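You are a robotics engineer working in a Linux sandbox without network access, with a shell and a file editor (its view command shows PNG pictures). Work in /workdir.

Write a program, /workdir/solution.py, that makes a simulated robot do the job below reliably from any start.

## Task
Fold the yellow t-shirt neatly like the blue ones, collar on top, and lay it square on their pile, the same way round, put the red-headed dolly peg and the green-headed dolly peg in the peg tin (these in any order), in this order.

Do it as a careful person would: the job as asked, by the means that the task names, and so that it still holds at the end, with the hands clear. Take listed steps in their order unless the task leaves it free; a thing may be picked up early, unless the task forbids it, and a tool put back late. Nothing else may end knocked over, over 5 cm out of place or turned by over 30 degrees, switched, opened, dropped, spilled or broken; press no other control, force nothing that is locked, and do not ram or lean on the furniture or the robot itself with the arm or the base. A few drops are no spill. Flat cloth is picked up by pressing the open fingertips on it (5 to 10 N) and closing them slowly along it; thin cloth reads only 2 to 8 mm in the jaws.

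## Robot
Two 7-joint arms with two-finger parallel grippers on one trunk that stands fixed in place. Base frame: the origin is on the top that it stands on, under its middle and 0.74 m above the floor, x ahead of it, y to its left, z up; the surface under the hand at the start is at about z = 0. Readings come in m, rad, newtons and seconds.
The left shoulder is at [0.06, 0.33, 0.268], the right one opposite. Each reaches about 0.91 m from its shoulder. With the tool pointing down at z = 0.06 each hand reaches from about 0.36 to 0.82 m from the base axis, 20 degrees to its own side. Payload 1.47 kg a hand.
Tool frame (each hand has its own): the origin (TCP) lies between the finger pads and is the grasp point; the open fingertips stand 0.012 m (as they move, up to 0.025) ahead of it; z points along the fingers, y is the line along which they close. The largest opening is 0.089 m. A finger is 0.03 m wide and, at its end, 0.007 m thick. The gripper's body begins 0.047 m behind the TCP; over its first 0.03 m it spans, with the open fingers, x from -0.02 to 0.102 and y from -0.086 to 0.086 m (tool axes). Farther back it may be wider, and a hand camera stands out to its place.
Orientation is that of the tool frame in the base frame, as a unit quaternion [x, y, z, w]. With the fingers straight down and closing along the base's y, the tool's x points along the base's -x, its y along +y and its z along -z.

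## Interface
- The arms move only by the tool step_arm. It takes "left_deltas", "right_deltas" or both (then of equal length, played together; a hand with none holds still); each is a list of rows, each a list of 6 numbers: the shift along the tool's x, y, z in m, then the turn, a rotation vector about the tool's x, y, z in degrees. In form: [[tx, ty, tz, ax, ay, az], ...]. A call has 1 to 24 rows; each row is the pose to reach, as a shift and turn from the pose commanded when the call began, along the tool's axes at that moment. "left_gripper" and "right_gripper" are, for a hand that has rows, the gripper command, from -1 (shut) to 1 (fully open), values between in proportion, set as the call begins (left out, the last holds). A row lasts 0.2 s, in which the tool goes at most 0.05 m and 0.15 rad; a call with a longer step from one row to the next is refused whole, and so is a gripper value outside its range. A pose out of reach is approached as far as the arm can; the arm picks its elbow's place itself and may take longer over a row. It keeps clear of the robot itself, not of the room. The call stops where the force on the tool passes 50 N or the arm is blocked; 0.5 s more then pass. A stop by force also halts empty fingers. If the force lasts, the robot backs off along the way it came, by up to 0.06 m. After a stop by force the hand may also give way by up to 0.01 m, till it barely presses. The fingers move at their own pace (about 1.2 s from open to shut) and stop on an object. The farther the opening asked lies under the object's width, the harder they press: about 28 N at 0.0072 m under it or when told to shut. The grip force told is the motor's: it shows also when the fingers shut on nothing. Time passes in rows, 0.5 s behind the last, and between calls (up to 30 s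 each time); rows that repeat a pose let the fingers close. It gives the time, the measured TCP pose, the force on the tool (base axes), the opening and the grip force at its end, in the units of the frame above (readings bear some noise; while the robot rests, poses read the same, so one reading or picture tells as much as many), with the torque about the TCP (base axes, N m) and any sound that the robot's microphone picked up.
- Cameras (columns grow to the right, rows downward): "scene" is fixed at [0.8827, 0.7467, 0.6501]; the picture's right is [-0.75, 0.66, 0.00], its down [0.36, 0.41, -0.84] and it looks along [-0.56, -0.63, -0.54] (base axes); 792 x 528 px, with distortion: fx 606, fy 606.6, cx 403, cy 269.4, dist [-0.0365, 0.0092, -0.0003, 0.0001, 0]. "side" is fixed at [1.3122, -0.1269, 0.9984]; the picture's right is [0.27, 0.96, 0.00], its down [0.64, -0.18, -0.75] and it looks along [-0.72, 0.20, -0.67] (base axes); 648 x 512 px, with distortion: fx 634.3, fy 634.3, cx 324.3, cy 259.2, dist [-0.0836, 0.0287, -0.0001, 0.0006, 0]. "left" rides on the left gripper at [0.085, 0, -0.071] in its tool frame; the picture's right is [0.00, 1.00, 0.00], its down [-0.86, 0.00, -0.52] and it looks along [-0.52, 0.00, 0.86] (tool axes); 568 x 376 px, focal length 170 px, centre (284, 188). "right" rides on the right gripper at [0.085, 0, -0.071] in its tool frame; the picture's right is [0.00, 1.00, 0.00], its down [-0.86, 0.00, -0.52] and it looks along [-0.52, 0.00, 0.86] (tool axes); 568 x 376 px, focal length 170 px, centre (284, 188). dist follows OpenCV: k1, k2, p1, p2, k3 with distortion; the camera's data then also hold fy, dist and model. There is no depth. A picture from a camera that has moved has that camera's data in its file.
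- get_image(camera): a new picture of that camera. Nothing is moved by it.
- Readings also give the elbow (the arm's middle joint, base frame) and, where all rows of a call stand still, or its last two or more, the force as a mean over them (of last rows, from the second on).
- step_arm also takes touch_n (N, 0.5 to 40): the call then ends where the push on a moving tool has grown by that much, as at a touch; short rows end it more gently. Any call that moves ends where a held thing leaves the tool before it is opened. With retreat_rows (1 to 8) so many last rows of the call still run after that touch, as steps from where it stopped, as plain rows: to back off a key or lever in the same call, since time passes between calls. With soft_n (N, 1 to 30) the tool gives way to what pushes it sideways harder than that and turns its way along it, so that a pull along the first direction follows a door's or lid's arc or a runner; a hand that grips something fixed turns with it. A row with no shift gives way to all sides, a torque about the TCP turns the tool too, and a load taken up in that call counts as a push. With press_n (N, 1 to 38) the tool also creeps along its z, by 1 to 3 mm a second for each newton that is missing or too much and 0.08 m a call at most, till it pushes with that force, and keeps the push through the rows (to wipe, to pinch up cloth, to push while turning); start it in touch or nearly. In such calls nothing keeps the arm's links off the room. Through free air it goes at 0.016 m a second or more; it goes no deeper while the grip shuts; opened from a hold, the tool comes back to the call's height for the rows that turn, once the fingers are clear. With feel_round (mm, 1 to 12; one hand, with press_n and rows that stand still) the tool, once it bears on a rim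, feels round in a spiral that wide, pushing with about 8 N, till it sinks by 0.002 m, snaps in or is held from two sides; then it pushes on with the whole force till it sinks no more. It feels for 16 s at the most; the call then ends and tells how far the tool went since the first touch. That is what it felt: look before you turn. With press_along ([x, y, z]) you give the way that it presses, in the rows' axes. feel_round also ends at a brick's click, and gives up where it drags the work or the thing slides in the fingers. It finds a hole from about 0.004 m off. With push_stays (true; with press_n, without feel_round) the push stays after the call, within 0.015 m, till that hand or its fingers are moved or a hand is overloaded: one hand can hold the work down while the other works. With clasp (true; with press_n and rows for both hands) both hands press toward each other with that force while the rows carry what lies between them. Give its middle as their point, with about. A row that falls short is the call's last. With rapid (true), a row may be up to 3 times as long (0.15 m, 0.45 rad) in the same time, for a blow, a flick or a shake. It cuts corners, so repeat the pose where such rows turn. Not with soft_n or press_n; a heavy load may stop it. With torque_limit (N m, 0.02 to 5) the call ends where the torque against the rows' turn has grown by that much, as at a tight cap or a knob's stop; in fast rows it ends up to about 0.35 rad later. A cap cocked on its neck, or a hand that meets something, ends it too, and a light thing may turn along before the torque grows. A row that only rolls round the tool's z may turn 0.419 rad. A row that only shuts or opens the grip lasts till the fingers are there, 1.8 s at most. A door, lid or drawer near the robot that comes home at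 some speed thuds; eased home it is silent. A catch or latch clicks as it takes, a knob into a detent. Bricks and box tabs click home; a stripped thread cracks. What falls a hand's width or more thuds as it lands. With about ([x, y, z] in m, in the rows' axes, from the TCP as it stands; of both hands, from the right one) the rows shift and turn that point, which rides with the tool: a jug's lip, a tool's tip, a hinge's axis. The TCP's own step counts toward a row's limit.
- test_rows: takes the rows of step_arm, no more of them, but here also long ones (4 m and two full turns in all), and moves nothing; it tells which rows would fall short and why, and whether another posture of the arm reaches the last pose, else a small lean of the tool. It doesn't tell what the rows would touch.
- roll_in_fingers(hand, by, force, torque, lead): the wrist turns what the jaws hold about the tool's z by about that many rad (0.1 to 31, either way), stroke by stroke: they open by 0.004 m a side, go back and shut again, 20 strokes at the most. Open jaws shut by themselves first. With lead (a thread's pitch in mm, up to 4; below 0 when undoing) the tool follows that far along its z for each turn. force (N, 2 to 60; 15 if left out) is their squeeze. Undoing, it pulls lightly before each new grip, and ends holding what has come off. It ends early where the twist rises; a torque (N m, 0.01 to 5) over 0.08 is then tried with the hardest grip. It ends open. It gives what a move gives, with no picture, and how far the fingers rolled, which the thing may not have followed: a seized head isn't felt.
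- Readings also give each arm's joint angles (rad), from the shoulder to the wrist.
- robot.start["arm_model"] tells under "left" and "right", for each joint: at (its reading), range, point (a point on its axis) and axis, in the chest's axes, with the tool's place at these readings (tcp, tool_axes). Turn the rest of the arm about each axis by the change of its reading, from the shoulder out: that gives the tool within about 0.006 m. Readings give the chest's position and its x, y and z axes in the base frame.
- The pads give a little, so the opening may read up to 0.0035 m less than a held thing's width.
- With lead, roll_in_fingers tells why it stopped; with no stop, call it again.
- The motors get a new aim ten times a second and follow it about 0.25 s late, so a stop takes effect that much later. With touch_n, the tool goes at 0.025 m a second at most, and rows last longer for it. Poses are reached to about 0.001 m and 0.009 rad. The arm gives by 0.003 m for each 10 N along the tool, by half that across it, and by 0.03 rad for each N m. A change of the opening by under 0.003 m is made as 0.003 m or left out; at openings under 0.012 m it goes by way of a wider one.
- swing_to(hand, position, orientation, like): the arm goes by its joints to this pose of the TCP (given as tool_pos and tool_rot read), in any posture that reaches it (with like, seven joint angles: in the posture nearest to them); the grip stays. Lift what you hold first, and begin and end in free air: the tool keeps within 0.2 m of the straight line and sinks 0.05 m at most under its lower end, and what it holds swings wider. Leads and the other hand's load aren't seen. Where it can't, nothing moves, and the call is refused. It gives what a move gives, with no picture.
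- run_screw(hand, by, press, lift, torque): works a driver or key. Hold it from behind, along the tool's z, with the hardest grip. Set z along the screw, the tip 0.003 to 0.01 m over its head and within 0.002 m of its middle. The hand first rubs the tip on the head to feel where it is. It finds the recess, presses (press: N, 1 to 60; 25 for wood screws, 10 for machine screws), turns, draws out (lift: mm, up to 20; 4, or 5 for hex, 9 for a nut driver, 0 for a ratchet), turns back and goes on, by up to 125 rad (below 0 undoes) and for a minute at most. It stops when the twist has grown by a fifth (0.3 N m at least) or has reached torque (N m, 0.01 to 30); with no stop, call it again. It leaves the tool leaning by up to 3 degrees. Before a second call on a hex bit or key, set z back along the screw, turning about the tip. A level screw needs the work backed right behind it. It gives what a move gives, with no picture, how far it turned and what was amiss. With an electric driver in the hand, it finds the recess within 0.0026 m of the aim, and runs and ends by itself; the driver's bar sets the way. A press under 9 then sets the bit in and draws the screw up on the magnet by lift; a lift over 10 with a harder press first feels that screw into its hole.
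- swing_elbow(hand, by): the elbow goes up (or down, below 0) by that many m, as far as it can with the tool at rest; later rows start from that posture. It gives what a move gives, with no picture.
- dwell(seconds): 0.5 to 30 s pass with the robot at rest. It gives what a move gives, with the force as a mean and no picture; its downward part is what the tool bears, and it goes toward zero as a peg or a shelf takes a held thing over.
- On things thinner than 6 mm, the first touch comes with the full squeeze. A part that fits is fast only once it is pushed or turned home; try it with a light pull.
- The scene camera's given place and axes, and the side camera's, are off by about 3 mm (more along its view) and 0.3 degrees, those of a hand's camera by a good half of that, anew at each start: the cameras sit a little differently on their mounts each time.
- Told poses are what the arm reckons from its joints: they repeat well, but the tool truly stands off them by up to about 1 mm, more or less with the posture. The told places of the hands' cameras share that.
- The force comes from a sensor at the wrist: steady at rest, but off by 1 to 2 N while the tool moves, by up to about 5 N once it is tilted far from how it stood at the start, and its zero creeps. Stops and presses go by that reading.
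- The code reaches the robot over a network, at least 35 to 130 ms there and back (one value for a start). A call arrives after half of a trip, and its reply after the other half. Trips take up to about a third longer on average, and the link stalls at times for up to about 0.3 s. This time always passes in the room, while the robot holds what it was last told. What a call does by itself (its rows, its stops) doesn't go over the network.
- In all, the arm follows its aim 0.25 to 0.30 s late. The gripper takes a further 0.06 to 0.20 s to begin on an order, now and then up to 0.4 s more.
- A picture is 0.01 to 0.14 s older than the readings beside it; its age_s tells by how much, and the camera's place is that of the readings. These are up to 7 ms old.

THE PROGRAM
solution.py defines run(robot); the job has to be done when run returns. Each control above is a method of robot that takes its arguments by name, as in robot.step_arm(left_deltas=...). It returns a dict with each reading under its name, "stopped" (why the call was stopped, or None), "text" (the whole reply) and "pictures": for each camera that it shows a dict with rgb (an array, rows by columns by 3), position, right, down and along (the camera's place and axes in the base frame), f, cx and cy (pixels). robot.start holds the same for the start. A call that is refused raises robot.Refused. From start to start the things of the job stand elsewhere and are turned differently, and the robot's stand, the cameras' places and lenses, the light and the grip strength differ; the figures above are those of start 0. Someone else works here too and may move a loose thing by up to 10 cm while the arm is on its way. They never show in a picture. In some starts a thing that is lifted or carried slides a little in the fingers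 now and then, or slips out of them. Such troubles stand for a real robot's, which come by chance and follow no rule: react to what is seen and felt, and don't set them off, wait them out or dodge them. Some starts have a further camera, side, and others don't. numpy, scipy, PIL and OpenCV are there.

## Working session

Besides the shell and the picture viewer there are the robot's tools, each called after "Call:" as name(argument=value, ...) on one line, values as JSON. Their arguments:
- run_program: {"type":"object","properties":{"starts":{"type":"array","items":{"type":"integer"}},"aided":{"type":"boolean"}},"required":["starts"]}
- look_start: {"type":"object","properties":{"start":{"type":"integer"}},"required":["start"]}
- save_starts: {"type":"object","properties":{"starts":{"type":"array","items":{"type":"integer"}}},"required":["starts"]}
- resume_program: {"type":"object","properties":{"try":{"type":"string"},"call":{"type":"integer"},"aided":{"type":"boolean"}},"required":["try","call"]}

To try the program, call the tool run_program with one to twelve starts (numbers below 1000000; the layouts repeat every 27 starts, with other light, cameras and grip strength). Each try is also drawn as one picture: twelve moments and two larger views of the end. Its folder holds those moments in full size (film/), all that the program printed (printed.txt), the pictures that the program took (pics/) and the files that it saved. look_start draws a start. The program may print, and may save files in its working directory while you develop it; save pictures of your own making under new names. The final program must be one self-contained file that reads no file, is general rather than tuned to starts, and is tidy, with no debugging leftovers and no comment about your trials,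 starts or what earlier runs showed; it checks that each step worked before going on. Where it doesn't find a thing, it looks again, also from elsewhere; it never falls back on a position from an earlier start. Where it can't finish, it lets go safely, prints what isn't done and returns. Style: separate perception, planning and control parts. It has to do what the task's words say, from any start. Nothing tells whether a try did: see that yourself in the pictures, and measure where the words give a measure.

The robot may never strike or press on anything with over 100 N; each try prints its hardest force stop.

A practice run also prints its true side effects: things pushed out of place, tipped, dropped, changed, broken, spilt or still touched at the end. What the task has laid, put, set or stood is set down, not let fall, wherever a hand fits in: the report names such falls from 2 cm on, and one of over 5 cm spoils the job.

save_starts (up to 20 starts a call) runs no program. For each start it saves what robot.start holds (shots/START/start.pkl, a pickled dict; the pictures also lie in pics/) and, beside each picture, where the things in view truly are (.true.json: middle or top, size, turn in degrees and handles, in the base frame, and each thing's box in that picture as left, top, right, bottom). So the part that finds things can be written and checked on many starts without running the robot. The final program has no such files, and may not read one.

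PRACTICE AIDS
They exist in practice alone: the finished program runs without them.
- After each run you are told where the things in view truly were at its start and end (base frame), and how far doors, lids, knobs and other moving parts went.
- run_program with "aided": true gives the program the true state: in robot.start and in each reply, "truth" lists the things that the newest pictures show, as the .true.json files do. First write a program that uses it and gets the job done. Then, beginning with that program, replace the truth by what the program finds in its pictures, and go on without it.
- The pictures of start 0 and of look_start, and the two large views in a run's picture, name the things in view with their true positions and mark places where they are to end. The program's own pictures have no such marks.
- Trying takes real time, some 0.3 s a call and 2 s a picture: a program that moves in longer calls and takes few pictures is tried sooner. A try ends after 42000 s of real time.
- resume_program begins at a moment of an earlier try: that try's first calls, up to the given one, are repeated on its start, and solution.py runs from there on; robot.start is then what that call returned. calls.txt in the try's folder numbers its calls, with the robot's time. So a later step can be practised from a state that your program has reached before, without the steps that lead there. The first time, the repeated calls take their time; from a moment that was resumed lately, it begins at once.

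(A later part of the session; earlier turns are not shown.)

```bash
cd /workdir && cat src/2_perception.py src/4_control.py
```

```text
# ===================================================================================== perception

class TopView:
    """A hand camera's picture laid onto a level plane.

    red and blue are log ratios to green, light is log green. All three are taken relative to the
    table top in the same picture, which cancels exposure and colour cast.
    """

    def __init__(self, picture, height, around=None, radius=0.15, cell=0.002):
        low, high = ((0.0, -0.65), (0.85, 0.8)) if around is None else (around - radius, around + radius)
        self.cell = cell
        self.points = np.dstack(np.meshgrid(np.arange(low[0], high[0], cell),
                                            np.arange(low[1], high[1], cell), indexing='ij'))
        rays = np.dstack([self.points, np.full(self.points.shape[:2], height)]) - picture['position']
        depth = np.maximum(rays @ picture['along'], 1e-6)
        column = (picture['f'] * (rays @ picture['right']) / depth + picture['cx']).astype('f4')
        row = (picture['f'] * (rays @ picture['down']) / depth + picture['cy']).astype('f4')
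        rows, columns = picture['rgb'].shape[:2]
        self.seen = (column >= 0) & (column <= columns - 1) & (row >= 0) & (row <= rows - 1)
        colours = cv2.remap(self._relative_colours(picture['rgb']), column, row, cv2.INTER_LINEAR)
        self.red, self.blue, self.light = np.moveaxis(colours, -1, 0)

    @staticmethod
    def _relative_colours(rgb):
        red, green, blue = np.moveaxis(np.log(cv2.GaussianBlur(rgb.astype('f4'), (0, 0), 0.7) + 4), -1, 0)
        colours = np.dstack([red - green, blue - green, green])
        sample = colours[::3, ::3].reshape(-1, 3)
        table = sample[(sample[:, 0] < -0.15) & (sample[:, 1] < 0.06) & (sample[:, 1] > -0.3)]
        if len(table) < 100:
            raise Trouble('the table top is not in view')
        return colours - np.median(table, axis=0)

    def bare_table(self):
        return self.seen & (np.abs(self.red) < 0.19) & (np.abs(self.blue) < 0.16)

    def plain_ground(self):
        """1 where there is neither wood nor wicker, yellow cloth or floor."""
        return (self.seen & (self.red - self.blue < 0.5)).astype(float)

    def sample(self, layer, points):
        index = (points - self.points[0, 0]) / self.cell
        return ndimage.map_coordinates(layer, np.moveaxis(index, -1, 0), order=1)


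def opened(mask, size):
    return cv2.morphologyEx(mask.astype('u1'), cv2.MORPH_OPEN, np.ones((size, size), 'u1')) > 0


def grown(mask, size):
    return cv2.dilate(mask.astype('u1'), np.ones((size, size), 'u1')) > 0


def blobs(view, mask, smallest, largest=np.inf):
    """The connected parts of a mask within a range of areas, largest first."""
    _, labels, sizes, _ = cv2.connectedComponentsWithStats(mask.astype('u1'))
    areas = sizes[1:, cv2.CC_STAT_AREA] * view.cell ** 2
    return [labels == index + 1 for index in np.argsort(-areas) if smallest <= areas[index] <= largest]


def extent(points, origin, way, half_width=0.012):
    """How far the points reach from the origin in a narrow lane along the given way."""
    along, across = Box(origin, way, 0, 0).local(points).T
    lane = along[np.abs(across) < half_width]
    return float(np.percentile(lane, 99.5)) if len(lane) else 0.0


def fit_edge(points, origin, way, span):
    """The distance from the origin of the edge that faces the given way, and the angle it is turned by."""
    lanes = np.linspace(-span / 2, span / 2, 9)
    reach = [extent(points, origin + lane * left_of(way), way, span / 16) for lane in lanes]
    slope, offset = stats.siegelslopes(reach, lanes)
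    return offset, -np.degrees(np.arctan(slope))


def fit_box(points, axis, spread=30):
    """The rectangle that the points fill, spurs left out; its axis is within the spread of the given one."""
    sample = points[::max(1, len(points) // 3000) | 1]

    def box_at(angle):
        frame = Box(np.zeros(2), direction(angle), 0, 0)
        low, high = np.percentile(frame.local(sample), [1.5, 98.5], axis=0)
        return Box(frame.at(*(low + high) / 2), frame.axis, *(high - low) / 0.97)

    boxes = (box_at(heading(axis) + turn) for turn in np.arange(-spread, spread + 1, 3))
    box = min(boxes, key=lambda box: box.length * box.width)
    turns = [fit_edge(points, box.centre, side * left_of(box.axis), 0.7 * box.length)[1] for side in (1, -1)]
    return box_at(heading(box.axis) + np.clip(np.mean(turns), -6, 6))


def extreme(points, way):
    reach = points @ way
    return points[reach > reach.max() - 0.002].mean(axis=0)


@dataclass
class Cloth:
    """The yellow shirt's footprint, and the middle of the print on its front if that shows."""
    points: np.ndarray
    area: float
    print_at: np.ndarray


def cloth_mask(view):
    """The largest patch of yellow, with its creases and its print. Wood and wicker are redder."""
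    yellow = opened((view.blue < np.minimum(-0.33, -0.78 * view.red)) & (view.red > 0.2), 3)
    patches = blobs(view, ~opened(~yellow, 5), 0.005)
    return ndimage.binary_fill_holes(patches[0]) if patches else np.zeros_like(view.seen)


def find_cloth(picture, height):
    view = TopView(picture, height)
    mask = cloth_mask(view)
    if not mask.any():
        return None
    prints = blobs(view, mask & (view.red > 0.9), 0.001)
    return Cloth(view.points[mask], mask.sum() * view.cell ** 2, view.points[prints[0]].mean(axis=0) if prints else None)


def corner_at(cloth, tip):
    """A corner of the footprint and the way that it points."""
    corner = cloth.points[np.linalg.norm(cloth.points - tip, axis=1) < 0.028]
    return tip, unit(tip - corner.mean(axis=0))


def find_tips(cloth):
    """The two corners of a heap that lie farthest apart, the right or near one first."""
    hull = cv2.convexHull(cloth.points.astype('f4'))[:, 0].astype(float)
    spans = np.linalg.norm(hull[:, None] - hull[None], axis=-1)
    ends = hull[list(np.unravel_index(spans.argmax(), spans.shape))]
    return [corner_at(cloth, tip) for tip in sorted(ends, key=sum)]


def find_hem(cloth):
    """The straight edge far from the robot, as a box of no length that faces outward, or None."""
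    far = cloth.points[cloth.points[:, 0] > cloth.points[:, 0].max() - 0.1]
    left, right = extreme(far, direction(45)), extreme(far, direction(-45))
    width = np.linalg.norm(left - right)
    if not 0.14 < width < SHIRT_WIDTH + 0.03:
        return None
    middle, outward = (left + right) / 2, -left_of(left - right) / width
    bulge, turn = fit_edge(cloth.points, middle - 0.05 * outward, outward, 0.8 * width)
    if abs(bulge - 0.05) > 0.02 or abs(turn) > 10 or abs(heading(outward)) > 25:
        return None
    return Box(middle, outward, 0, width)


def find_body(cloth):
    """The shirt at full length on its front, as a box along its middle from collar to hem, or None."""
    hem = find_hem(cloth)
    if hem is None or cloth.print_at is not None:
        return None
    offset, turn = fit_edge(cloth.points, hem.at(-0.05), hem.axis, 0.8 * hem.width)
    hem = Box(hem.at(offset - 0.05), direction(heading(hem.axis) + turn), 0, hem.width)
    local = hem.local(cloth.points)
    top = local[local[:, 0] < local[:, 0].min() + 0.04]
    collar = np.array([top[:, 0].min(), top[:, 1].mean()])
    halves = [top[side * (top[:, 1] - collar[1]) > 0.015] for side in (1, -1)]
    if all(len(half) for half in halves):
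        left, right = (extreme(half, -AHEAD) for half in halves)
        if abs(left[1] - right[1] - COLLAR_WIDTH) < 0.025:
            collar = (left + right) / 2
    if abs(collar[0] + SHIRT_LENGTH) > 0.035:
        return None
    return Box(hem.at(collar[0] / 2, collar[1]), hem.axis, -collar[0], hem.width)


def side_reach(cloth, body, side):
    """How far the cloth reaches out from the body's middle line, at several places from shoulder to hem."""
    places = np.linspace(0.05 - body.length / 2, body.length / 2 - 0.02, 14)
    return np.array([extent(cloth.points, body.at(along), side * left_of(body.axis)) for along in places])


def off_centre(cloth, body, along):
    """How far the middle of the cloth lies to the left of the body's middle line at a place along it."""
    left, right = (extent(cloth.points, body.at(along), side * left_of(body.axis), 0.02) for side in (1, -1))
    return (left - right) / 2


def find_packet(cloth):
    """The folded shirt, front up, its axis running from the collar to the fold, or None."""
    if cloth.print_at is None:
        return None
    box = fit_box(cloth.points, cloth.print_at - cloth.points.mean(axis=0))
    if not (0.17 < box.length < 0.28 and 0.15 < box.width < 0.24 and cloth.area > 0.85 * box.length * box.width):
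        return None
    fold, _ = fit_edge(cloth.points, box.centre, box.axis, 0.75 * box.width)
    collar = np.mean([extent(cloth.points, box.at(0, side * COLLAR_WIDTH / 2), -box.axis, 0.02) for side in (1, -1)])
    return Box(box.at((fold - collar) / 2), box.axis, fold + collar, box.width)


def top_length(cloth, packet):
    """From the packet's fold to the points of its collar, which are too thin to be measured themselves."""
    return (packet.at(packet.length / 2) - cloth.print_at) @ packet.axis + PRINT_TO_COLLAR


def find_room(picture):
    """The x of the table's far edge, and points of what stands on the table besides the shirt."""
    view = TopView(picture, 0.0)
    x, y = np.moveaxis(view.points, -1, 0)
    clear = opened(view.bare_table(), 3) | grown(cloth_mask(view), 9)
    end = x[:, 0][(clear & (np.abs(y) < 0.2)).sum(axis=1) * view.cell > 0.15].max()
    taken = opened(view.seen & ~clear, 4) & (x > 0.18) & (x < end - 0.012)
    return end + 0.012, view.points[taken & grown(~taken, 3)]


def find_free_table(picture):
    """Points on the bare table, with their distances from everything else."""
    view = TopView(picture, 0.0, cell=0.004)
    free = ~opened(~view.bare_table(), 2)
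    return view.points[free], ndimage.distance_transform_edt(free)[free] * view.cell


def find_pile(picture):
    """The top blue shirt, its axis running from the collar to the fold."""
    view = TopView(picture, PILE_TOP - 0.01)
    blue = opened((view.blue - view.red > 0.25) & (view.blue > 0.1), 5)
    for mask in blobs(view, blue, 0.75 * PILE_AREA, 1.4 * PILE_AREA):
        points = view.points[ndimage.binary_fill_holes(mask)]
        box = fit_box(points, AHEAD, 45)
        if box.width > box.length:
            box = fit_box(points, left_of(box.axis), 3)
        if len(points) * view.cell ** 2 < 0.85 * box.length * box.width or box.length > 1.5 * box.width:
            continue
        along = box.local(points)[:, 0]
        if (along > along.max() - 0.018).sum() < (along < along.min() + 0.018).sum():
            box.axis, along = -box.axis, -along
        # The thin collar points and the rounded sides read a little small.
        collar, fold = along.min() - 0.008, np.percentile(along, 99.7) + 0.002
        return Box(box.at((collar + fold) / 2), box.axis, fold - collar, box.width + 0.007)
    return None


def tin_silhouette(tin, camera):
    """What the tin covers in the plane of its rim, the outer walls that face the camera included."""
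    half, nadir = np.array([tin.length, tin.width]) / 2, tin.local(camera[:2])
    shrink = (camera[2] - TIN_RIM) / (camera[2] - TIN_FLOOR)
    low = np.minimum(-half, nadir - (half + nadir) * shrink)
    high = np.maximum(half, nadir + (half - nadir) * shrink)
    return Box(tin.at(*(low + high) / 2), tin.axis, *(high - low))


def find_tin(picture, earlier=None):
    """The tin, found by its pale outline round a warm-coloured floor; only about as it stood earlier, if given."""
    view = TopView(picture, TIN_RIM, earlier and earlier.centre, radius=0.2, cell=0.003)
    pale = np.clip(2 - np.abs(view.red - 0.33) / 0.13, 0, 1) * np.clip(2 - np.abs(view.blue - 0.05) / 0.13, 0, 1)
    shine = (pale * np.clip(view.light + 0.9, 0, 1.6)).astype('f4')
    warm = (np.clip((view.red - view.blue - 0.14) / 0.1, 0, 1) * (view.blue > -0.3) * (view.red < 0.7)).astype('f4')
    offsets = np.dstack(np.meshgrid(*[np.arange(-31, 32) * view.cell] * 2, indexing='ij'))

    def match(guess, angle):
        outline = tin_silhouette(Box(guess, direction(angle), TIN_LENGTH, TIN_WIDTH), picture['position'])
        depth = outline.distance(guess + offsets)
        rim, outside, inside = (np.exp(-((depth - at) / 0.0025) ** 2) for at in (-0.003, 0.004, -0.025))
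        scores = (cv2.filter2D(shine, -1, (rim / rim.sum() - outside / outside.sum()).astype('f4'))
                  * cv2.filter2D(warm, -1, (inside / inside.sum()).astype('f4')))
        return scores.max(), angle, view.points[np.unravel_index(scores.argmax(), scores.shape)]

    if earlier is None:
        _, angle, centre = max(match(np.asarray(picture['position'][:2]), angle) for angle in range(0, 180, 12))
    else:
        angle, centre = heading(earlier.axis), earlier.centre
    score, angle, centre = max(match(centre, angle + step) for step in range(-6, 7, 2))
    return Box(centre, direction(angle), TIN_LENGTH, TIN_WIDTH) if score > 0.15 else None


def find_heads(view, colour):
    """The places of small balls of a peg head's colour that have plain ground round them."""
    mask = view.red > 0.8 if colour == 'red' else (view.red < -0.1) & (view.red + view.blue < -0.22)
    _, _, sizes, middles = cv2.connectedComponentsWithStats(mask.astype('u1'))
    areas = sizes[:, cv2.CC_STAT_AREA] * view.cell ** 2
    heads = view.points[0, 0] + middles[(areas > 3e-5) & (areas < 6e-4), ::-1] * view.cell
    ring = 0.018 * direction(np.arange(0, 360, 20)).T
    return heads[view.sample(view.plain_ground(), heads[:, None] + ring).mean(axis=1) > 0.5]


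def find_peg(picture, colour, near=None):
    """The peg with a head of this colour: a wooden bar on plain ground. Its axis points to the head."""
    view = TopView(picture, PEG_HEIGHT, near, radius=0.16, cell=0.002 if near is None else 0.001)
    wood = np.clip((view.red - view.blue - 0.3) / 0.2, 0, 1) * (view.blue > -0.38) * (view.red < 0.8)
    ground = view.plain_ground()
    angles = np.radians(np.arange(0, 360, 3))[:, None, None]
    back = np.linspace(0.012, 0.074, 14)[:, None]

    def share(layer, head, *sides):
        x = head[0] - back * np.cos(angles) - np.array(sides) * np.sin(angles)
        y = head[1] - back * np.sin(angles) + np.array(sides) * np.cos(angles)
        return view.sample(layer, np.stack([x, y], axis=-1)).mean(axis=(1, 2))

    best, found = 0.3, None
    for head in find_heads(view, colour):
        scores = share(wood, head, -0.005, 0, 0.005) * share(ground, head, -0.018) * share(ground, head, 0.018)
        if scores.max() > best:
            best, axis = scores.max(), direction(np.degrees(angles.flat[scores.argmax()]))
            found = Box(head - (PEG_LENGTH - PEG_WIDTH) / 2 * axis, axis, PEG_LENGTH, PEG_WIDTH)
    if found is None:
        return None
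    body = view.points[(wood > 0.5) & (found.distance(view.points) < 0.007)]
    slope, offset = np.polyfit(*found.local(body).T, 1)
    return Box(found.at(0, offset), unit(found.at(1, slope) - found.at(0, 0)), PEG_LENGTH, PEG_WIDTH)


def heads_in_tin(picture, tin):
    """Where the heads of the pegs in the tin lie, by colour. They look paler in the light that its walls reflect."""
    view = TopView(picture, TIN_FLOOR + PEG_WIDTH / 2, tin.centre, radius=0.1, cell=0.001)
    inside = view.seen & (tin.distance(view.points) < 0)
    masks = {'red': (view.red > 0.7) & (view.red + view.blue > 0.65), 'green': (view.red < 0.15) & (view.red + view.blue < 0.02)}
    return {colour: view.points[head].mean(axis=0)
            for colour, mask in masks.items() for head in blobs(view, opened(mask & inside, 4), 4e-5, 4e-4)[:1]}
# ======================================================================================== control

class Arms:
    """Moves both arms through poses and reports what they hold."""

    def __init__(self, robot):
        self.robot = robot
        self.state = robot.start

    def pose(self, hand):
        position = np.array(self.state[hand + '_tool_pos'])
        rotation = Rotation.from_quat(self.state[hand + '_tool_rot'])
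        fingers = rotation.apply([0, 0, 1])
        lean = direction(heading(fingers)) * np.degrees(np.arccos(np.clip(-fingers[2], -1, 1)))
        yaw = heading((lean_rotation(lean).inv() * rotation).apply([-1, 0, 0]))
        last_joint = np.degrees(self.state[hand + '_joint angles'][6]) * (1 if hand == 'left' else -1)
        return pose(position, position[2], near_angle(yaw, bearing(hand, position) + 180 + last_joint), lean)

    def between_hands(self):
        return np.mean([tips_of(self.pose(hand))[:2] for hand in HANDS], axis=0)

    def width(self, hand):
        return self.state[hand + '_width']

    def push(self, hand):
        return self.state[hand + '_contact_force'][2]

    def holds_cloth(self, hand):
        return 0.001 < self.width(hand) < 0.018

    def holds_peg(self):
        return 0.009 < self.width('left') < 0.022

    def photo(self, hand):
        return self.robot.get_image(camera=hand)['pictures'][hand]

    def _step(self, rows, opening, **options):
        for hand, deltas in rows.items():
            options[hand + '_deltas'] = np.asarray(deltas, float).tolist()
            if opening is not None:
                options[hand + '_gripper'] = 2 * opening / FULL_OPENING - 1
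        self.state = self.robot.step_arm(**options)
        return self.state['stopped']

    def _commanded(self, hand):
        """The commanded pose, which lies below the measured one while the hand presses."""
        return shifted(self.pose(hand), z=-0.0004 * self.push(hand) if self.push(hand) > 3 else 0.0)

    def _deltas(self, hand, poses):
        start = self._commanded(hand)
        back = orientation(start).inv()
        return [np.append(back.apply(tool[:3] - start[:3]), (back * orientation(tool)).as_rotvec(degrees=True))
                for tool in poses]

    def _play(self, rows, opening, **options):
        """One call with a row for each pose."""
        stopped = self._step({hand: self._deltas(hand, poses) for hand, poses in rows.items()}, opening, **options)
        if stopped:
            raise Trouble(stopped)

    def _rows(self, way, stride, turn):
        """Cuts a way into rows, equally many for all hands. Yaws go round the last joint's stop."""
        legs = {hand: [self.pose(hand)] + [pose(tool, tool[2], near_angle(tool[3], bearing(hand, tool) + 180), tool[4:])
                                           for tool in poses] for hand, poses in way.items()}
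        rows = {hand: [] for hand in way}
        count = len(next(iter(way.values())))
        for leg, longest in enumerate(np.broadcast_to(stride, count)):
            moves = {hand: poses[leg + 1] - poses[leg] for hand, poses in legs.items()}
            parts = max(max(np.linalg.norm(move[:3]) / longest, 1.1 * np.radians(np.linalg.norm(move[3:])) / turn)
                        for move in moves.values())
            shares = np.linspace(0, 1, max(1, int(np.ceil(parts))) + 1)[1:]
            for hand, move in moves.items():
                rows[hand] += [legs[hand][leg] + share * move for share in shares]
        return rows

    def move(self, way, stride=0.045, opening=None, leeway=0.15, **options):
        """Follows a way, straying by the leeway at most. Returns True if it ended early at a touch that was asked for."""
        way = {hand: poses if isinstance(poses, list) else [poses] for hand, poses in way.items()}
        turn = 0.4 if options.get('rapid') else 0.14
        while any(way.values()):
            rows = self._rows(way, stride, turn)
            stopped = self._step({hand: self._deltas(hand, poses[:24]) for hand, poses in rows.items()},
                                 opening, **options)
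            if stopped and 'touch_n' in options:
                return True
            if stopped:
                raise Trouble(stopped)
            # A call also ends at a row that falls short: go on with the rows after it.
            gaps = sum(np.linalg.norm((np.array(poses[:24]) - self.pose(hand)) * [1, 1, 1, 2e-3, 2e-3, 2e-3], axis=1)
                       for hand, poses in rows.items())
            done = len(gaps) if gaps[-1] < 0.012 * len(way) else gaps.argmin() + 2
            way, stride = {hand: poses[done:] for hand, poses in rows.items()}, np.max(stride)
            if gaps.min() > leeway or (gaps[-1] > 0.04 and not any(way.values())):
                raise Trouble('a hand cannot reach its place')
        return False

    def travel(self, way, opening=None):
        self.move(way, 0.11, opening, rapid=True)

    def swing(self, hand, tool):
        """Goes to a pose in the arm's plain elbow-up posture."""
        side, turn = (1 if hand == 'left' else -1), bearing(hand, tool)
        like = [-side * np.radians(turn), -0.2, 0, 1.7, 0, 1.4, side * np.radians(near_angle(tool[3] - turn - 180, 0))]
        try:
            self.state = self.robot.swing_to(hand=hand, position=tool[:3].tolist(), like=[float(q) for q in like],
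                                             orientation=orientation(tool).as_quat().tolist())
        except self.robot.Refused:
            self.move({hand: tool})

    def stay(self, hands, rows, opening=None, **options):
        stopped = self._step({hand: np.zeros((rows, 6)) for hand in hands}, opening, **options)
        if stopped:
            raise Trouble(stopped)

    def press(self, grips, opening, force, run_up=None):
        """Comes down on the given poses and presses the fingertips on what lies there."""
        last = run_up or {hand: shifted(grip, z=0.03) for hand, grip in grips.items()}
        way = {hand: [raised(hand, last[hand], rise) for rise in (0.1, 0.04, 0)] + [grips[hand]] for hand in grips}
        self.move(way, [0.1, 0.06, 0.04, 0.025], opening, rapid=True)
        for _ in range(3):
            self.stay(grips, 3, press_n=force)
            if all(self.push(hand) > force - 3 for hand in grips):
                return
        raise Trouble('the fingertips found nothing to press on')

    def pinch(self, grips, opening, run_up=None):
        self.press(grips, opening, 7, run_up)
        self.stay(grips, 1, opening=0)
        self.check_cloth(grips)

    def pinch_edges(self, grips, squeeze):
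        """Pinches thick edges, each hand moving by its squeeze as it shuts."""
        self.press(grips, WIDE, 6)
        shares = (0.35, 0.7, 1, 1, 1, 1, 1)
        self._play({hand: [shifted(self._commanded(hand), share * squeeze[hand]) for share in shares] for hand in grips}, 0)
        self.check_cloth(grips)

    def check_cloth(self, hands):
        if not all(self.holds_cloth(hand) for hand in hands):
            raise Trouble('the cloth is not in the jaws')

    def carry_cloth(self, way, stride=0.045, **options):
        self.move(way, stride, leeway=0.025, **options)
        self.check_cloth(way)

    def release(self, hands, opening, sweep=(0, 0)):
        """Opens, strokes the cloth's end flat along the sweep, and rises."""
        shifts = [(0, 0)] * 3 + [(1 / 3, 0), (2 / 3, 0), (1, 0)] * bool(np.any(sweep)) + [(1, 0.03), (1, 0.06), (1, 0.09)]
        self._play({hand: [raised(hand, shifted(self.pose(hand), np.multiply(sweep, share)), rise) for share, rise in shifts]
                    for hand in hands}, opening)

    def let_go(self):
        """Sets down whatever is held, opens and rises."""
        holding = [hand for hand in HANDS if 0.001 < self.width(hand) < 0.024]
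        if holding:
            down = {hand: shifted(self.pose(hand), z=0.015 - tips_of(self.pose(hand))[2]) for hand in holding}
            self.move({hand: shifted(tool, z=0.09) for hand, tool in down.items() if self.pose(hand)[2] > tool[2] + 0.09}
                      or {hand: self.pose(hand) for hand in holding})
            self.move(down, touch_n=4)
        self.release([hand for hand in HANDS if hand in holding or self.pose(hand)[2] < 0.15] or HANDS, MEDIUM)
```

Call:
run_program(starts=[81,97,99,105,92,86,98,101,103,106,90,96], aided=true)

```text
start 81: the program ran to its end; ended at 185 s after 109 calls; force stops 0; side effects: none; picture: runs/020_start81/film.png
truly, at the start (base frame, m): yellow t-shirt middle [0.316, -0.126, 0.032], its own corners (two of the hem, then the upper outer ends) [[0.299, -0.049, 0.001], [0.318, -0.119, 0.001], [0.225, -0.19, 0.001], [0.384, -0.06, 0.001]], the middle of its top edge [0.306, -0.213, 0.005], 21% lying open; red-headed dolly peg middle [0.562, 0.356, 0.016], turned 39.0 degrees; peg tin top [0.442, 0.305, 0.012], turned 90.0 degrees; green-headed dolly peg middle [0.612, 0.286, 0.016], turned 4.0 degrees; peg tin middle [0.442, 0.305, 0.031], turned 90.0 degrees; peg board middle [0.52, 0.305, 0.004], turned 90.0 degrees; folded blue t-shirt middle [0.519, 0.51, 0.039], turned 91.0 degrees; folded blue t-shirt middle [0.52, 0.518, 0.018], turned 89.0 degrees; linen board middle [0.52, 0.515, 0.004], turned 90.0 degrees; ironing basket middle [0.478, -0.379, 0.04], turned -171.0 degrees
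truly, at the end (base frame, m): yellow t-shirt middle [0.516, 0.505, 0.065], its own corners (two of the hem, then the upper outer ends) [[0.436, 0.504, 0.061], [0.433, 0.544, 0.06], [0.511, 0.562, 0.066], [0.533, 0.484, 0.064]], the middle of its top edge [0.401, 0.499, 0.047], 27% lying open; red-headed dolly peg middle [0.462, 0.307, 0.02], turned 91.0 degrees; peg tin top [0.444, 0.305, 0.012], turned 90.0 degrees; green-headed dolly peg middle [0.434, 0.313, 0.02], turned -90.0 degrees; peg tin middle [0.444, 0.305, 0.031], turned 90.0 degrees; peg board middle [0.52, 0.305, 0.004], turned 90.0 degrees; folded blue t-shirt middle [0.519, 0.51, 0.039], turned 91.0 degrees; ironing basket middle [0.478, -0.379, 0.04], turned -171.0 degrees; folded blue t-shirt middle [0.52, 0.518, 0.018], turned 89.0 degrees; linen board middle [0.52, 0.515, 0.004], turned 90.0 degrees
Done: the yellow shirt lies folded on the pile, and both pegs are in the tin.

start 97: the program ran to its end; ended at 160 s after 94 calls; force stops 0; side effects: none; picture: runs/020_start97/film.png
truly, at the start (base frame, m): yellow t-shirt middle [0.233, -0.073, 0.032], its own corners (two of the hem, then the upper outer ends) [[0.211, 0.004, 0.001], [0.235, -0.065, 0.001], [0.147, -0.143, 0.001], [0.296, -0.002, 0.001]], the middle of its top edge [0.229, -0.16, 0.005], 20% lying open; red-headed dolly peg middle [0.439, 0.276, 0.016], turned 177.0 degrees; peg tin top [0.304, 0.322, 0.012], turned 99.0 degrees; green-headed dolly peg middle [0.401, 0.363, 0.016], turned -116.0 degrees; folded blue t-shirt middle [0.425, 0.556, 0.039], turned 94.0 degrees; folded blue t-shirt middle [0.423, 0.562, 0.018], turned 92.0 degrees; linen board middle [0.426, 0.561, 0.004],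 turned 93.0 degrees; peg board middle [0.381, 0.333, 0.004], turned 99.0 degrees; peg tin middle [0.304, 0.322, 0.031], turned 99.0 degrees
truly, at the end (base frame, m): yellow t-shirt middle [0.311, 0.058, 0.008], its own corners (two of the hem, then the upper outer ends) [[0.532, 0.125, 0.019], [0.536, -0.001, 0.021], [0.23, -0.02, 0.022], [0.204, 0.054, 0.007]], the middle of its top edge [0.115, 0.041, 0.002], 55% lying open; red-headed dolly peg middle [0.313, 0.323, 0.02], turned 104.0 degrees; peg tin top [0.297, 0.325, 0.012], turned 104.0 degrees; green-headed dolly peg middle [0.284, 0.328, 0.02], turned -79.0 degrees; peg tin middle [0.297, 0.325, 0.031], turned 104.0 degrees; peg board middle [0.381, 0.333, 0.004], turned 99.0 degrees; ironing basket middle [0.358, -0.332, 0.04], turned 167.0 degrees; folded blue t-shirt middle [0.425, 0.556, 0.039], turned 94.0 degrees; folded blue t-shirt middle [0.423, 0.562, 0.018], turned 92.0 degrees; linen board middle [0.426, 0.561, 0.004], turned 93.0 degrees
shirt given up Enough('second pass')
Done: the yellow shirt lies folded on the pile, and both pegs are in the tin.

start 99: the program ran to its end; ended at 255 s after 185 calls; force stops 0; side effects: dolly peg0 is still touched; picture: runs/020_start99/film.png
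truly, at the start (base frame, m): yellow t-shirt middle [0.27, -0.176, 0.032], its own corners (two of the hem, then the upper outer ends) [[0.262, -0.097, 0.001], [0.273, -0.17, 0.001], [0.173, -0.23, 0.001], [0.345, -0.118, 0.001]], the middle of its top edge [0.251, -0.262, 0.005], 21% lying open; red-headed dolly peg middle [0.372, 0.274, 0.016], turned -92.0 degrees; peg tin top [0.296, 0.23, 0.012], turned 93.0 degrees; green-headed dolly peg middle [0.496, 0.18, 0.016], turned -137.0 degrees; peg tin middle [0.296, 0.23, 0.031], turned 93.0 degrees; peg board middle [0.373, 0.234, 0.004], turned 93.0 degrees; folded blue t-shirt middle [0.369, 0.46, 0.039], turned 91.0 degrees; folded blue t-shirt middle [0.37, 0.468, 0.018], turned 89.0 degrees; linen board middle [0.37, 0.465, 0.004], turned 90.0 degrees
truly, at the end (base frame, m): yellow t-shirt middle [0.386, 0.46, 0.063], its own corners (two of the hem, then the upper outer ends) [[0.318, 0.446, 0.059], [0.311, 0.489, 0.06], [0.369, 0.523, 0.065], [0.383, 0.383, 0.064]], the middle of its top edge [0.27, 0.463, 0.051], 26% lying open; red-headed dolly peg middle [0.211, 0.267, 0.159], turned -8.0 degrees; peg tin top [0.258, 0.218, 0.012], turned 91.0 degrees; green-headed dolly peg middle [0.496, 0.18, 0.016], turned -137.0 degrees; peg tin middle [0.258, 0.218, 0.031], turned 91.0 degrees; peg board middle [0.373, 0.234, 0.004], turned 93.0 degrees; folded blue t-shirt middle [0.369, 0.46, 0.039], turned 91.0 degrees; folded blue t-shirt middle [0.37, 0.468, 0.018], turned 89.0 degrees; ironing basket middle [0.333, -0.418, 0.04], turned 172.0 degrees; linen board middle [0.37, 0.465, 0.004], turned 90.0 degrees
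time cap

start 105: the program ran to its end; ended at 212 s after 128 calls; force stops 0; side effects: none; picture: runs/020_start105/film.png
truly, at the start (base frame, m): yellow t-shirt middle [0.18, -0.033, 0.032], its own corners (two of the hem, then the upper outer ends) [[0.184, 0.047, 0.001], [0.184, -0.027, 0.001], [0.075, -0.071, 0.001], [0.263, 0.013, 0.001]], the middle of its top edge [0.148, -0.114, 0.005], 21% lying open; red-headed dolly peg middle [0.36, 0.306, 0.016], turned 163.0 degrees; peg tin top [0.242, 0.265, 0.012], turned 90.0 degrees; green-headed dolly peg middle [0.457, 0.23, 0.015], turned -161.0 degrees; folded blue t-shirt middle [0.329, 0.502, 0.039], turned 92.0 degrees; folded blue t-shirt middle [0.33, 0.51, 0.018], turned 90.0 degrees; peg board middle [0.32, 0.265, 0.004], turned 90.0 degrees; linen board middle [0.33, 0.507, 0.004], turned 91.0 degrees; peg tin middle [0.242, 0.265, 0.031], turned 90.0 degrees
truly, at the end (base frame, m): yellow t-shirt middle [0.344, 0.497, 0.063], its own corners (two of the hem, then the upper outer ends) [[0.274, 0.474, 0.059], [0.259, 0.53, 0.061], [0.32, 0.568, 0.061], [0.353, 0.427, 0.064]], the middle of its top edge [0.231, 0.51, 0.051], 28% lying open; red-headed dolly peg middle [0.234, 0.264, 0.02], turned 87.0 degrees; peg tin top [0.246, 0.266, 0.012], turned 91.0 degrees; green-headed dolly peg middle [0.262, 0.262, 0.02], turned 92.0 degrees; peg tin middle [0.246, 0.266, 0.031], turned 91.0 degrees; peg board middle [0.32, 0.265, 0.004], turned 90.0 degrees; ironing basket middle [0.313, -0.388, 0.04], turned 172.0 degrees; folded blue t-shirt middle [0.329, 0.502, 0.039], turned 92.0 degrees; folded blue t-shirt middle [0.33, 0.51, 0.018], turned 90.0 degrees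; linen board middle [0.33, 0.507, 0.004], turned 91.0 degrees
A try with the red peg failed: it is not in the jaws
Done: the yellow shirt lies folded on the pile, and both pegs are in the tin.

start 92: the program ran to its end; ended at 229 s after 126 calls; force stops 0; side effects: none; picture: runs/020_start92/film.png
truly, at the start (base frame, m): yellow t-shirt middle [0.202, -0.002, 0.032], its own corners (two of the hem, then the upper outer ends) [[0.187, 0.077, 0.001], [0.204, 0.006, 0.001], [0.109, -0.063, 0.001], [0.271, 0.063, 0.001]], the middle of its top edge [0.19, -0.088, 0.005], 20% lying open; red-headed dolly peg middle [0.393, 0.326, 0.016], turned 120.0 degrees; peg tin top [0.299, 0.337, 0.012], turned 94.0 degrees; green-headed dolly peg middle [0.503, 0.308, 0.016], turned 135.0 degrees; folded blue t-shirt middle [0.366, 0.56, 0.039], turned 88.0 degrees; folded blue t-shirt middle [0.368, 0.571, 0.018], turned 85.0 degrees; linen board middle [0.368, 0.565, 0.004], turned 86.0 degrees; peg board middle [0.377, 0.342, 0.004], turned 94.0 degrees; peg tin middle [0.299, 0.337, 0.031], turned 94.0 degrees
truly, at the end (base frame, m): yellow t-shirt middle [0.39, 0.558, 0.064], its own corners (two of the hem, then the upper outer ends) [[0.325, 0.524, 0.061], [0.33, 0.645, 0.066], [0.37, 0.6, 0.062], [0.403, 0.505, 0.058]], the middle of its top edge [0.289, 0.531, 0.051], 27% lying open; red-headed dolly peg middle [0.321, 0.336, 0.02], turned 94.0 degrees; peg tin top [0.302, 0.337, 0.012], turned 94.0 degrees; green-headed dolly peg middle [0.292, 0.336, 0.02], turned 94.0 degrees; peg tin middle [0.302, 0.337, 0.031], turned 94.0 degrees; peg board middle [0.377, 0.342, 0.004], turned 94.0 degrees; ironing basket middle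 [0.322, -0.345, 0.04], turned 173.0 degrees; folded blue t-shirt middle [0.365, 0.557, 0.039], turned 88.0 degrees; folded blue t-shirt middle [0.367, 0.568, 0.018], turned 86.0 degrees; linen board middle [0.368, 0.565, 0.004], turned 86.0 degrees
Done: the yellow shirt lies folded on the pile, and both pegs are in the tin.

start 86: the program ran to its end; ended at 210 s after 121 calls; force stops 0; side effects: none; picture: runs/020_start86/film.png
truly, at the start (base frame, m): yellow t-shirt middle [0.242, -0.19, 0.032], its own corners (two of the hem, then the upper outer ends) [[0.264, -0.113, 0.001], [0.247, -0.184, 0.001], [0.132, -0.203, 0.001], [0.333, -0.164, 0.001]], the middle of its top edge [0.192, -0.261, 0.005], 21% lying open; red-headed dolly peg middle [0.438, 0.195, 0.016], turned -62.0 degrees; peg tin top [0.292, 0.255, 0.012], turned 90.0 degrees; green-headed dolly peg middle [0.409, 0.266, 0.016], turned -175.0 degrees; peg tin middle [0.292, 0.255, 0.031], turned 90.0 degrees; folded blue t-shirt middle [0.398, 0.452, 0.039], turned 93.0 degrees; peg board middle [0.37, 0.255, 0.004], turned 90.0 degrees; folded blue t-shirt middle [0.398, 0.459, 0.018], turned 90.0 degrees; linen board middle [0.399, 0.457, 0.004], turned 92.0 degrees
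truly, at the end (base frame, m): yellow t-shirt middle [0.41, 0.455, 0.064], its own corners (two of the hem, then the upper outer ends) [[0.333, 0.412, 0.059], [0.322, 0.498, 0.057], [0.416, 0.473, 0.065], [0.406, 0.408, 0.066]], the middle of its top edge [0.3, 0.453, 0.051], 27% lying open; red-headed dolly peg middle [0.303, 0.26, 0.02], turned -89.0 degrees; peg tin top [0.289, 0.255, 0.012], turned 90.0 degrees; green-headed dolly peg middle [0.276, 0.251, 0.02], turned 88.0 degrees; peg tin middle [0.289, 0.255, 0.031], turned 90.0 degrees; peg board middle [0.37, 0.255, 0.004], turned 90.0 degrees; folded blue t-shirt middle [0.398, 0.452, 0.039], turned 93.0 degrees; ironing basket middle [0.343, -0.408, 0.04], turned 174.0 degrees; folded blue t-shirt middle [0.398, 0.459, 0.018], turned 90.0 degrees; linen board middle [0.399, 0.457, 0.004], turned 92.0 degrees
A move on the shirt failed: a hand cannot reach its place
Done: the yellow shirt lies folded on the pile, and both pegs are in the tin.

start 98: the program ran to its end; ended at 194 s after 109 calls; force stops 0; side effects: none; picture: runs/020_start98/film.png
truly, at the start (base frame, m): yellow t-shirt middle [0.41, -0.171, 0.032], its own corners (two of the hem, then the upper outer ends) [[0.407, -0.091, 0.001], [0.414, -0.164, 0.001], [0.31, -0.219, 0.001], [0.488, -0.116, 0.001]], the middle of its top edge [0.387, -0.255, 0.005], 21% lying open; red-headed dolly peg middle [0.524, 0.125, 0.016], turned -89.0 degrees; peg tin top [0.45, 0.194, 0.012], turned 86.0 degrees; green-headed dolly peg middle [0.593, 0.211, 0.016], turned -104.0 degrees; peg tin middle [0.45, 0.194, 0.031], turned 86.0 degrees; peg board middle [0.528, 0.188, 0.004], turned 86.0 degrees; folded blue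 t-shirt middle [0.519, 0.41, 0.039], turned 91.0 degrees; folded blue t-shirt middle [0.52, 0.419, 0.018], turned 89.0 degrees
truly, at the end (base frame, m): yellow t-shirt middle [0.535, 0.42, 0.069], its own corners (two of the hem, then the upper outer ends) [[0.492, 0.368, 0.051], [0.458, 0.429, 0.055], [0.526, 0.496, 0.069], [0.562, 0.36, 0.07]], the middle of its top edge [0.427, 0.402, 0.051], 25% lying open; red-headed dolly peg middle [0.465, 0.199, 0.02], turned -94.0 degrees; peg tin top [0.449, 0.194, 0.012], turned 86.0 degrees; green-headed dolly peg middle [0.436, 0.202, 0.02], turned -94.0 degrees; peg tin middle [0.449, 0.194, 0.031], turned 86.0 degrees; peg board middle [0.528, 0.188, 0.004], turned 86.0 degrees; folded blue t-shirt middle [0.519, 0.41, 0.039], turned 91.0 degrees; folded blue t-shirt middle [0.519, 0.419, 0.018], turned 89.0 degrees; linen board middle [0.52, 0.415, 0.004], turned 90.0 degrees; ironing basket middle [0.509, -0.479, 0.04], turned 175.0 degrees
Done: the yellow shirt lies folded on the pile, and both pegs are in the tin.

start 101: the program ran to its end; ended at 191 s after 109 calls; force stops 0; side effects: none; picture: runs/020_start101/film.png
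truly, at the start (base frame, m): yellow t-shirt middle [0.275, -0.12, 0.032], its own corners (two of the hem, then the upper outer ends) [[0.25, -0.045, 0.001], [0.276, -0.113, 0.001], [0.191, -0.194, 0.001], [0.335, -0.047, 0.001]], the middle of its top edge [0.274, -0.207, 0.005], 21% lying open; red-headed dolly peg middle [0.497, 0.217, 0.016], turned -152.0 degrees; peg tin top [0.394, 0.247, 0.012], turned 90.0 degrees; green-headed dolly peg middle [0.612, 0.262, 0.014], turned -149.0 degrees; peg tin middle [0.394, 0.247, 0.031], turned 90.0 degrees; peg board middle [0.472, 0.247, 0.004], turned 90.0 degrees; folded blue t-shirt middle [0.494, 0.457, 0.039], turned 96.0 degrees; folded blue t-shirt middle [0.492, 0.462, 0.018], turned 93.0 degrees; linen board middle [0.495, 0.462, 0.004], turned 95.0 degrees
truly, at the end (base frame, m): yellow t-shirt middle [0.512, 0.461, 0.063], its own corners (two of the hem, then the upper outer ends) [[0.435, 0.42, 0.058], [0.437, 0.474, 0.059], [0.494, 0.509, 0.065], [0.531, 0.415, 0.066]], the middle of its top edge [0.402, 0.45, 0.051], 26% lying open; red-headed dolly peg middle [0.409, 0.253, 0.02], turned -90.0 degrees; peg tin top [0.394, 0.247, 0.012], turned 90.0 degrees; green-headed dolly peg middle [0.379, 0.251, 0.02], turned -89.0 degrees; peg tin middle [0.394, 0.247, 0.031], turned 90.0 degrees; peg board middle [0.472, 0.247, 0.004], turned 90.0 degrees; folded blue t-shirt middle [0.494, 0.457, 0.039], turned 96.0 degrees; folded blue t-shirt middle [0.492, 0.462, 0.018], turned 93.0 degrees; linen board middle [0.495, 0.462, 0.004], turned 95.0 degrees; ironing basket middle [0.488, -0.438, 0.04], turned -173.0 degrees
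Done: the yellow shirt lies folded on the pile, and both pegs are in the tin.

start 103: the program ran to its end; ended at 187 s after 109 calls; force stops 0; side effects: none; picture: runs/020_start103/film.png
truly, at the start (base frame, m): yellow t-shirt middle [0.307, -0.18, 0.032], its own corners (two of the hem, then the upper outer ends) [[0.313, -0.101, 0.001], [0.311, -0.174, 0.001], [0.202, -0.216, 0.001], [0.391, -0.136, 0.001]], the middle of its top edge [0.273, -0.261, 0.005], 21% lying open; red-headed dolly peg middle [0.484, 0.205, 0.016], turned 67.0 degrees; peg tin top [0.405, 0.246, 0.012], turned 85.0 degrees; green-headed dolly peg middle [0.585, 0.257, 0.016], turned 89.0 degrees; peg tin middle [0.405, 0.246, 0.031], turned 85.0 degrees; peg board middle [0.483, 0.238, 0.004], turned 85.0 degrees; folded blue t-shirt middle [0.492, 0.46, 0.039], turned 88.0 degrees; folded blue t-shirt middle [0.494, 0.47, 0.018], turned 86.0 degrees; linen board middle [0.493, 0.465, 0.004], turned 87.0 degrees
truly, at the end (base frame, m): yellow t-shirt middle [0.506, 0.464, 0.065], its own corners (two of the hem, then the upper outer ends) [[0.413, 0.447, 0.061], [0.42, 0.49, 0.06], [0.506, 0.531, 0.061], [0.525, 0.409, 0.07]], the middle of its top edge [0.396, 0.46, 0.051], 25% lying open; red-headed dolly peg middle [0.423, 0.246, 0.02], turned 83.0 degrees; peg tin top [0.405, 0.246, 0.012], turned 85.0 degrees; green-headed dolly peg middle [0.394, 0.246, 0.02], turned 84.0 degrees; peg tin middle [0.405, 0.246, 0.031], turned 85.0 degrees; peg board middle [0.483, 0.238, 0.004], turned 85.0 degrees; folded blue t-shirt middle [0.492, 0.46, 0.039], turned 88.0 degrees; folded blue t-shirt middle [0.494, 0.47, 0.018], turned 86.0 degrees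; linen board middle [0.493, 0.465, 0.004], turned 87.0 degrees; ironing basket middle [0.476, -0.437, 0.04], turned 179.0 degrees
Done: the yellow shirt lies folded on the pile, and both pegs are in the tin.

start 106: the program ran to its end; ended at 196 s after 109 calls; force stops 0; side effects: none; picture: runs/020_start106/film.png
truly, at the start (base frame, m): yellow t-shirt middle [0.255, -0.184, 0.032], its own corners (two of the hem, then the upper outer ends) [[0.28, -0.109, 0.001], [0.26, -0.179, 0.001], [0.144, -0.193, 0.001], [0.347, -0.162, 0.001]], the middle of its top edge [0.202, -0.254, 0.005], 21% lying open; red-headed dolly peg middle [0.495, 0.224, 0.016], turned 100.0 degrees; peg tin top [0.397, 0.218, 0.012], turned 94.0 degrees; green-headed dolly peg middle [0.598, 0.272, 0.016], turned -143.0 degrees; peg tin middle [0.397, 0.218, 0.031], turned 94.0 degrees; peg board middle [0.475, 0.223, 0.004], turned 94.0 degrees; folded blue t-shirt middle [0.469, 0.46, 0.039], turned 91.0 degrees; folded blue t-shirt middle [0.469, 0.469, 0.018], turned 89.0 degrees; linen board middle [0.47, 0.465, 0.004], turned 90.0 degrees
truly, at the end (base frame, m): yellow t-shirt middle [0.485, 0.456, 0.064], its own corners (two of the hem, then the upper outer ends) [[0.415, 0.432, 0.059], [0.415, 0.49, 0.059], [0.478, 0.479, 0.066], [0.474, 0.416, 0.066]], the middle of its top edge [0.372, 0.453, 0.051], 28% lying open; red-headed dolly peg middle [0.415, 0.215, 0.02], turned 93.0 degrees; peg tin top [0.398, 0.218, 0.012], turned 94.0 degrees; green-headed dolly peg middle [0.388, 0.226, 0.02], turned -89.0 degrees; peg tin middle [0.398, 0.218, 0.031], turned 94.0 degrees; peg board middle [0.475, 0.223, 0.004], turned 94.0 degrees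; folded blue t-shirt middle [0.469, 0.46, 0.039], turned 91.0 degrees; folded blue t-shirt middle [0.469, 0.469, 0.018], turned 89.0 degrees; ironing basket middle [0.474, -0.436, 0.04], turned -179.0 degrees; linen board middle [0.47, 0.465, 0.004], turned 90.0 degrees
Done: the yellow shirt lies folded on the pile, and both pegs are in the tin.

start 90: the program ran to its end; ended at 180 s after 109 calls; force stops 0; side effects: none; picture: runs/020_start90/film.png
truly, at the start (base frame, m): yellow t-shirt middle [0.257, -0.142, 0.032], its own corners (two of the hem, then the upper outer ends) [[0.277, -0.065, 0.001], [0.262, -0.137, 0.001], [0.147, -0.159, 0.001], [0.347, -0.114, 0.001]], the middle of its top edge [0.21, -0.216, 0.005], 21% lying open; red-headed dolly peg middle [0.406, 0.253, 0.016], turned 102.0 degrees; peg tin top [0.292, 0.255, 0.012], turned 90.0 degrees; green-headed dolly peg middle [0.484, 0.248, 0.016], turned 57.0 degrees; peg tin middle [0.292, 0.255, 0.031], turned 90.0 degrees; peg board middle [0.37, 0.255, 0.004], turned 90.0 degrees; folded blue t-shirt middle [0.398, 0.449, 0.039], turned 90.0 degrees; folded blue t-shirt middle [0.399, 0.458, 0.018], turned 88.0 degrees; linen board middle [0.399, 0.453, 0.004], turned 89.0 degrees
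truly, at the end (base frame, m): yellow t-shirt middle [0.415, 0.449, 0.064], its own corners (two of the hem, then the upper outer ends) [[0.335, 0.433, 0.062], [0.341, 0.475, 0.057], [0.421, 0.497, 0.059], [0.423, 0.393, 0.058]], the middle of its top edge [0.306, 0.447, 0.051], 25% lying open; red-headed dolly peg middle [0.311, 0.252, 0.02], turned 89.0 degrees; peg tin top [0.292, 0.255, 0.012], turned 90.0 degrees; green-headed dolly peg middle [0.282, 0.249, 0.02], turned 90.0 degrees; peg tin middle [0.292, 0.255, 0.031], turned 90.0 degrees; peg board middle [0.37, 0.255, 0.004], turned 90.0 degrees; folded blue t-shirt middle [0.397, 0.449, 0.039], turned 90.0 degrees; folded blue t-shirt middle [0.399, 0.458, 0.018], turned 88.0 degrees; ironing basket middle [0.343, -0.427, 0.04], turned -179.0 degrees; linen board middle [0.399, 0.453, 0.004], turned 89.0 degrees
Done: the yellow shirt lies folded on the pile, and both pegs are in the tin.

start 96: the program ran to its end; ended at 195 s after 109 calls; force stops 0; side effects: none; picture: runs/020_start96/film.png
truly, at the start (base frame, m): yellow t-shirt middle [0.327, -0.177, 0.032], its own corners (two of the hem, then the upper outer ends) [[0.301, -0.102, 0.001], [0.328, -0.17, 0.001], [0.244, -0.252, 0.001], [0.386, -0.103, 0.001]], the middle of its top edge [0.328, -0.264, 0.005], 21% lying open; red-headed dolly peg middle [0.49, 0.255, 0.016], turned 96.0 degrees; peg tin top [0.392, 0.255, 0.012], turned 90.0 degrees; green-headed dolly peg middle [0.579, 0.292, 0.016], turned 153.0 degrees; peg tin middle [0.392, 0.255, 0.031], turned 90.0 degrees; peg board middle [0.47, 0.255, 0.004], turned 90.0 degrees; folded blue t-shirt middle [0.48, 0.461, 0.039], turned 89.0 degrees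; folded blue t-shirt middle [0.481, 0.471, 0.018], turned 86.0 degrees; linen board middle [0.481, 0.466, 0.004], turned 88.0 degrees
truly, at the end (base frame, m): yellow t-shirt middle [0.498, 0.459, 0.063], its own corners (two of the hem, then the upper outer ends) [[0.418, 0.424, 0.059], [0.426, 0.474, 0.06], [0.51, 0.477, 0.061], [0.484, 0.417, 0.061]], the middle of its top edge [0.384, 0.46, 0.051], 28% lying open; red-headed dolly peg middle [0.414, 0.255, 0.02], turned 90.0 degrees; peg tin top [0.395, 0.255, 0.012], turned 90.0 degrees; green-headed dolly peg middle [0.386, 0.254, 0.02], turned 90.0 degrees; peg tin middle [0.395, 0.255, 0.031], turned 90.0 degrees; peg board middle [0.47, 0.255, 0.004], turned 90.0 degrees; folded blue t-shirt middle [0.48, 0.461, 0.039], turned 89.0 degrees; folded blue t-shirt middle [0.481, 0.471, 0.018], turned 86.0 degrees; linen board middle [0.481, 0.466, 0.004], turned 88.0 degrees; ironing basket middle [0.448, -0.461, 0.04], turned 177.0 degrees
Done: the yellow shirt lies folded on the pile, and both pegs are in the tin.
```

```bash
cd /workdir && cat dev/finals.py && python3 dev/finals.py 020
```

```text
"""finals.py RUN [starts]: packet before spin, after spin, first on pile, last on pile"""
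import sys; sys.path.insert(0,'/workdir/dev')
from story import *
runs=sorted(glob.glob(f'/workdir/runs/{sys.argv[1]}_*'),key=lambda r:int(r.split('start')[1]))
if sys.argv[2:]: runs=[r for r in runs if r.split('start')[1] in sys.argv[2:]]
ims=[];lab=[]; S=266; res=0.32/S
for run in runs:
    A=actions(run); n=run.split('start')[1]; L=looks(run)
    print(n,' '.join(f'{a[:9]}@{c}' for a,c,_ in A))
    ch=[c for a,c,_ in A if a=='fold_in_half']
    post=[x for x in L if ch and x[1]>ch[0]]
    on=[x for x in post if x[2]['yellow t-shirt']['centre'][2]>0.05]; off=[x for x in post if x not in on]
    for x in (off[:1] or [None])+(off[1:2] or [None])+(on[-1:] or off[-1:] or [None]):
        if x is None: ims.append(None); lab.append(''); continue
        f,c,T,nxt,last=x; t=T['yellow t-shirt']['centre']; top=t[2]>0.05
        if top: b=T_of(int(n)%27)['folded blue t-shirt']; t=b['centre']
        im=ortho(load(f),t[0]-0.16,t[0]+0.16,t[1]-0.16,t[1]+0.16,res=res,z=0.062 if top else 0.012)[:S,:S,::-1].copy()
        if top:
            B=Box(np.zeros(2),direction(b['yaw']-90),0.229,0.189)
            cv2.polylines(im,[np.array([(B.at(i*0.1145,j*0.0945)[::-1]+0.16)/res for i,j in ((1,1),(1,-1),(-1,-1),(-1,1))]).round().astype('i4')],True,(255,255,255),1)
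        ims.append(im); lab.append(f'{n} c{c}'+(f' tugs {len(on)-1}' if top else ''))
cv2.imwrite('/workdir/tmp/a.png',montage(ims,6,None,lab))
81 stretch_b@10 lay_by_he@22 fold@34 fold@42 fold_in_h@50 spin@58 bring_to_@66 do_pegs@82
86 stretch_b@10 let_go@15 stretch_b@22 lay_by_he@34 fold@46 fold@54 fold_in_h@62 spin@70 bring_to_@78 do_pegs@94
90 stretch_b@10 lay_by_he@22 fold@34 fold@42 fold_in_h@50 spin@58 bring_to_@66 do_pegs@82
92 drag_heap@10 stretch_b@19 lay_by_he@31 fold@43 fold@51 fold@59 fold_in_h@67 spin@75 bring_to_@83 do_pegs@99
96 stretch_b@10 lay_by_he@22 fold@34 fold@42 fold_in_h@50 spin@58 bring_to_@66 do_pegs@82
97 stretch_b@10 lay_by_he@22 fold@34 fold@42 fold@50 fold@58 let_go@66 do_pegs@67
98 stretch_b@10 lay_by_he@22 fold@34 fold@42 fold_in_h@50 spin@58 bring_to_@66 do_pegs@82
99 drag_heap@10 drag_heap@19 stretch_b@28 lay_by_he@40 fold@52 fold@60 fold_in_h@68 spin@76 bring_to_@84 do_pegs@100
101 stretch_b@10 lay_by_he@22 fold@34 fold@42 fold_in_h@50 spin@58 bring_to_@66 do_pegs@82
103 stretch_b@10 lay_by_he@22 fold@34 fold@42 fold_in_h@50 spin@58 bring_to_@66 do_pegs@82
105 drag_heap@10 stretch_b@19 lay_by_he@31 fold@43 fold@51 fold_in_h@59 spin@67 bring_to_@75 do_pegs@91
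106 stretch_b@10 lay_by_he@22 fold@34 fold@42 fold_in_h@50 spin@58 bring_to_@66 do_pegs@82
```

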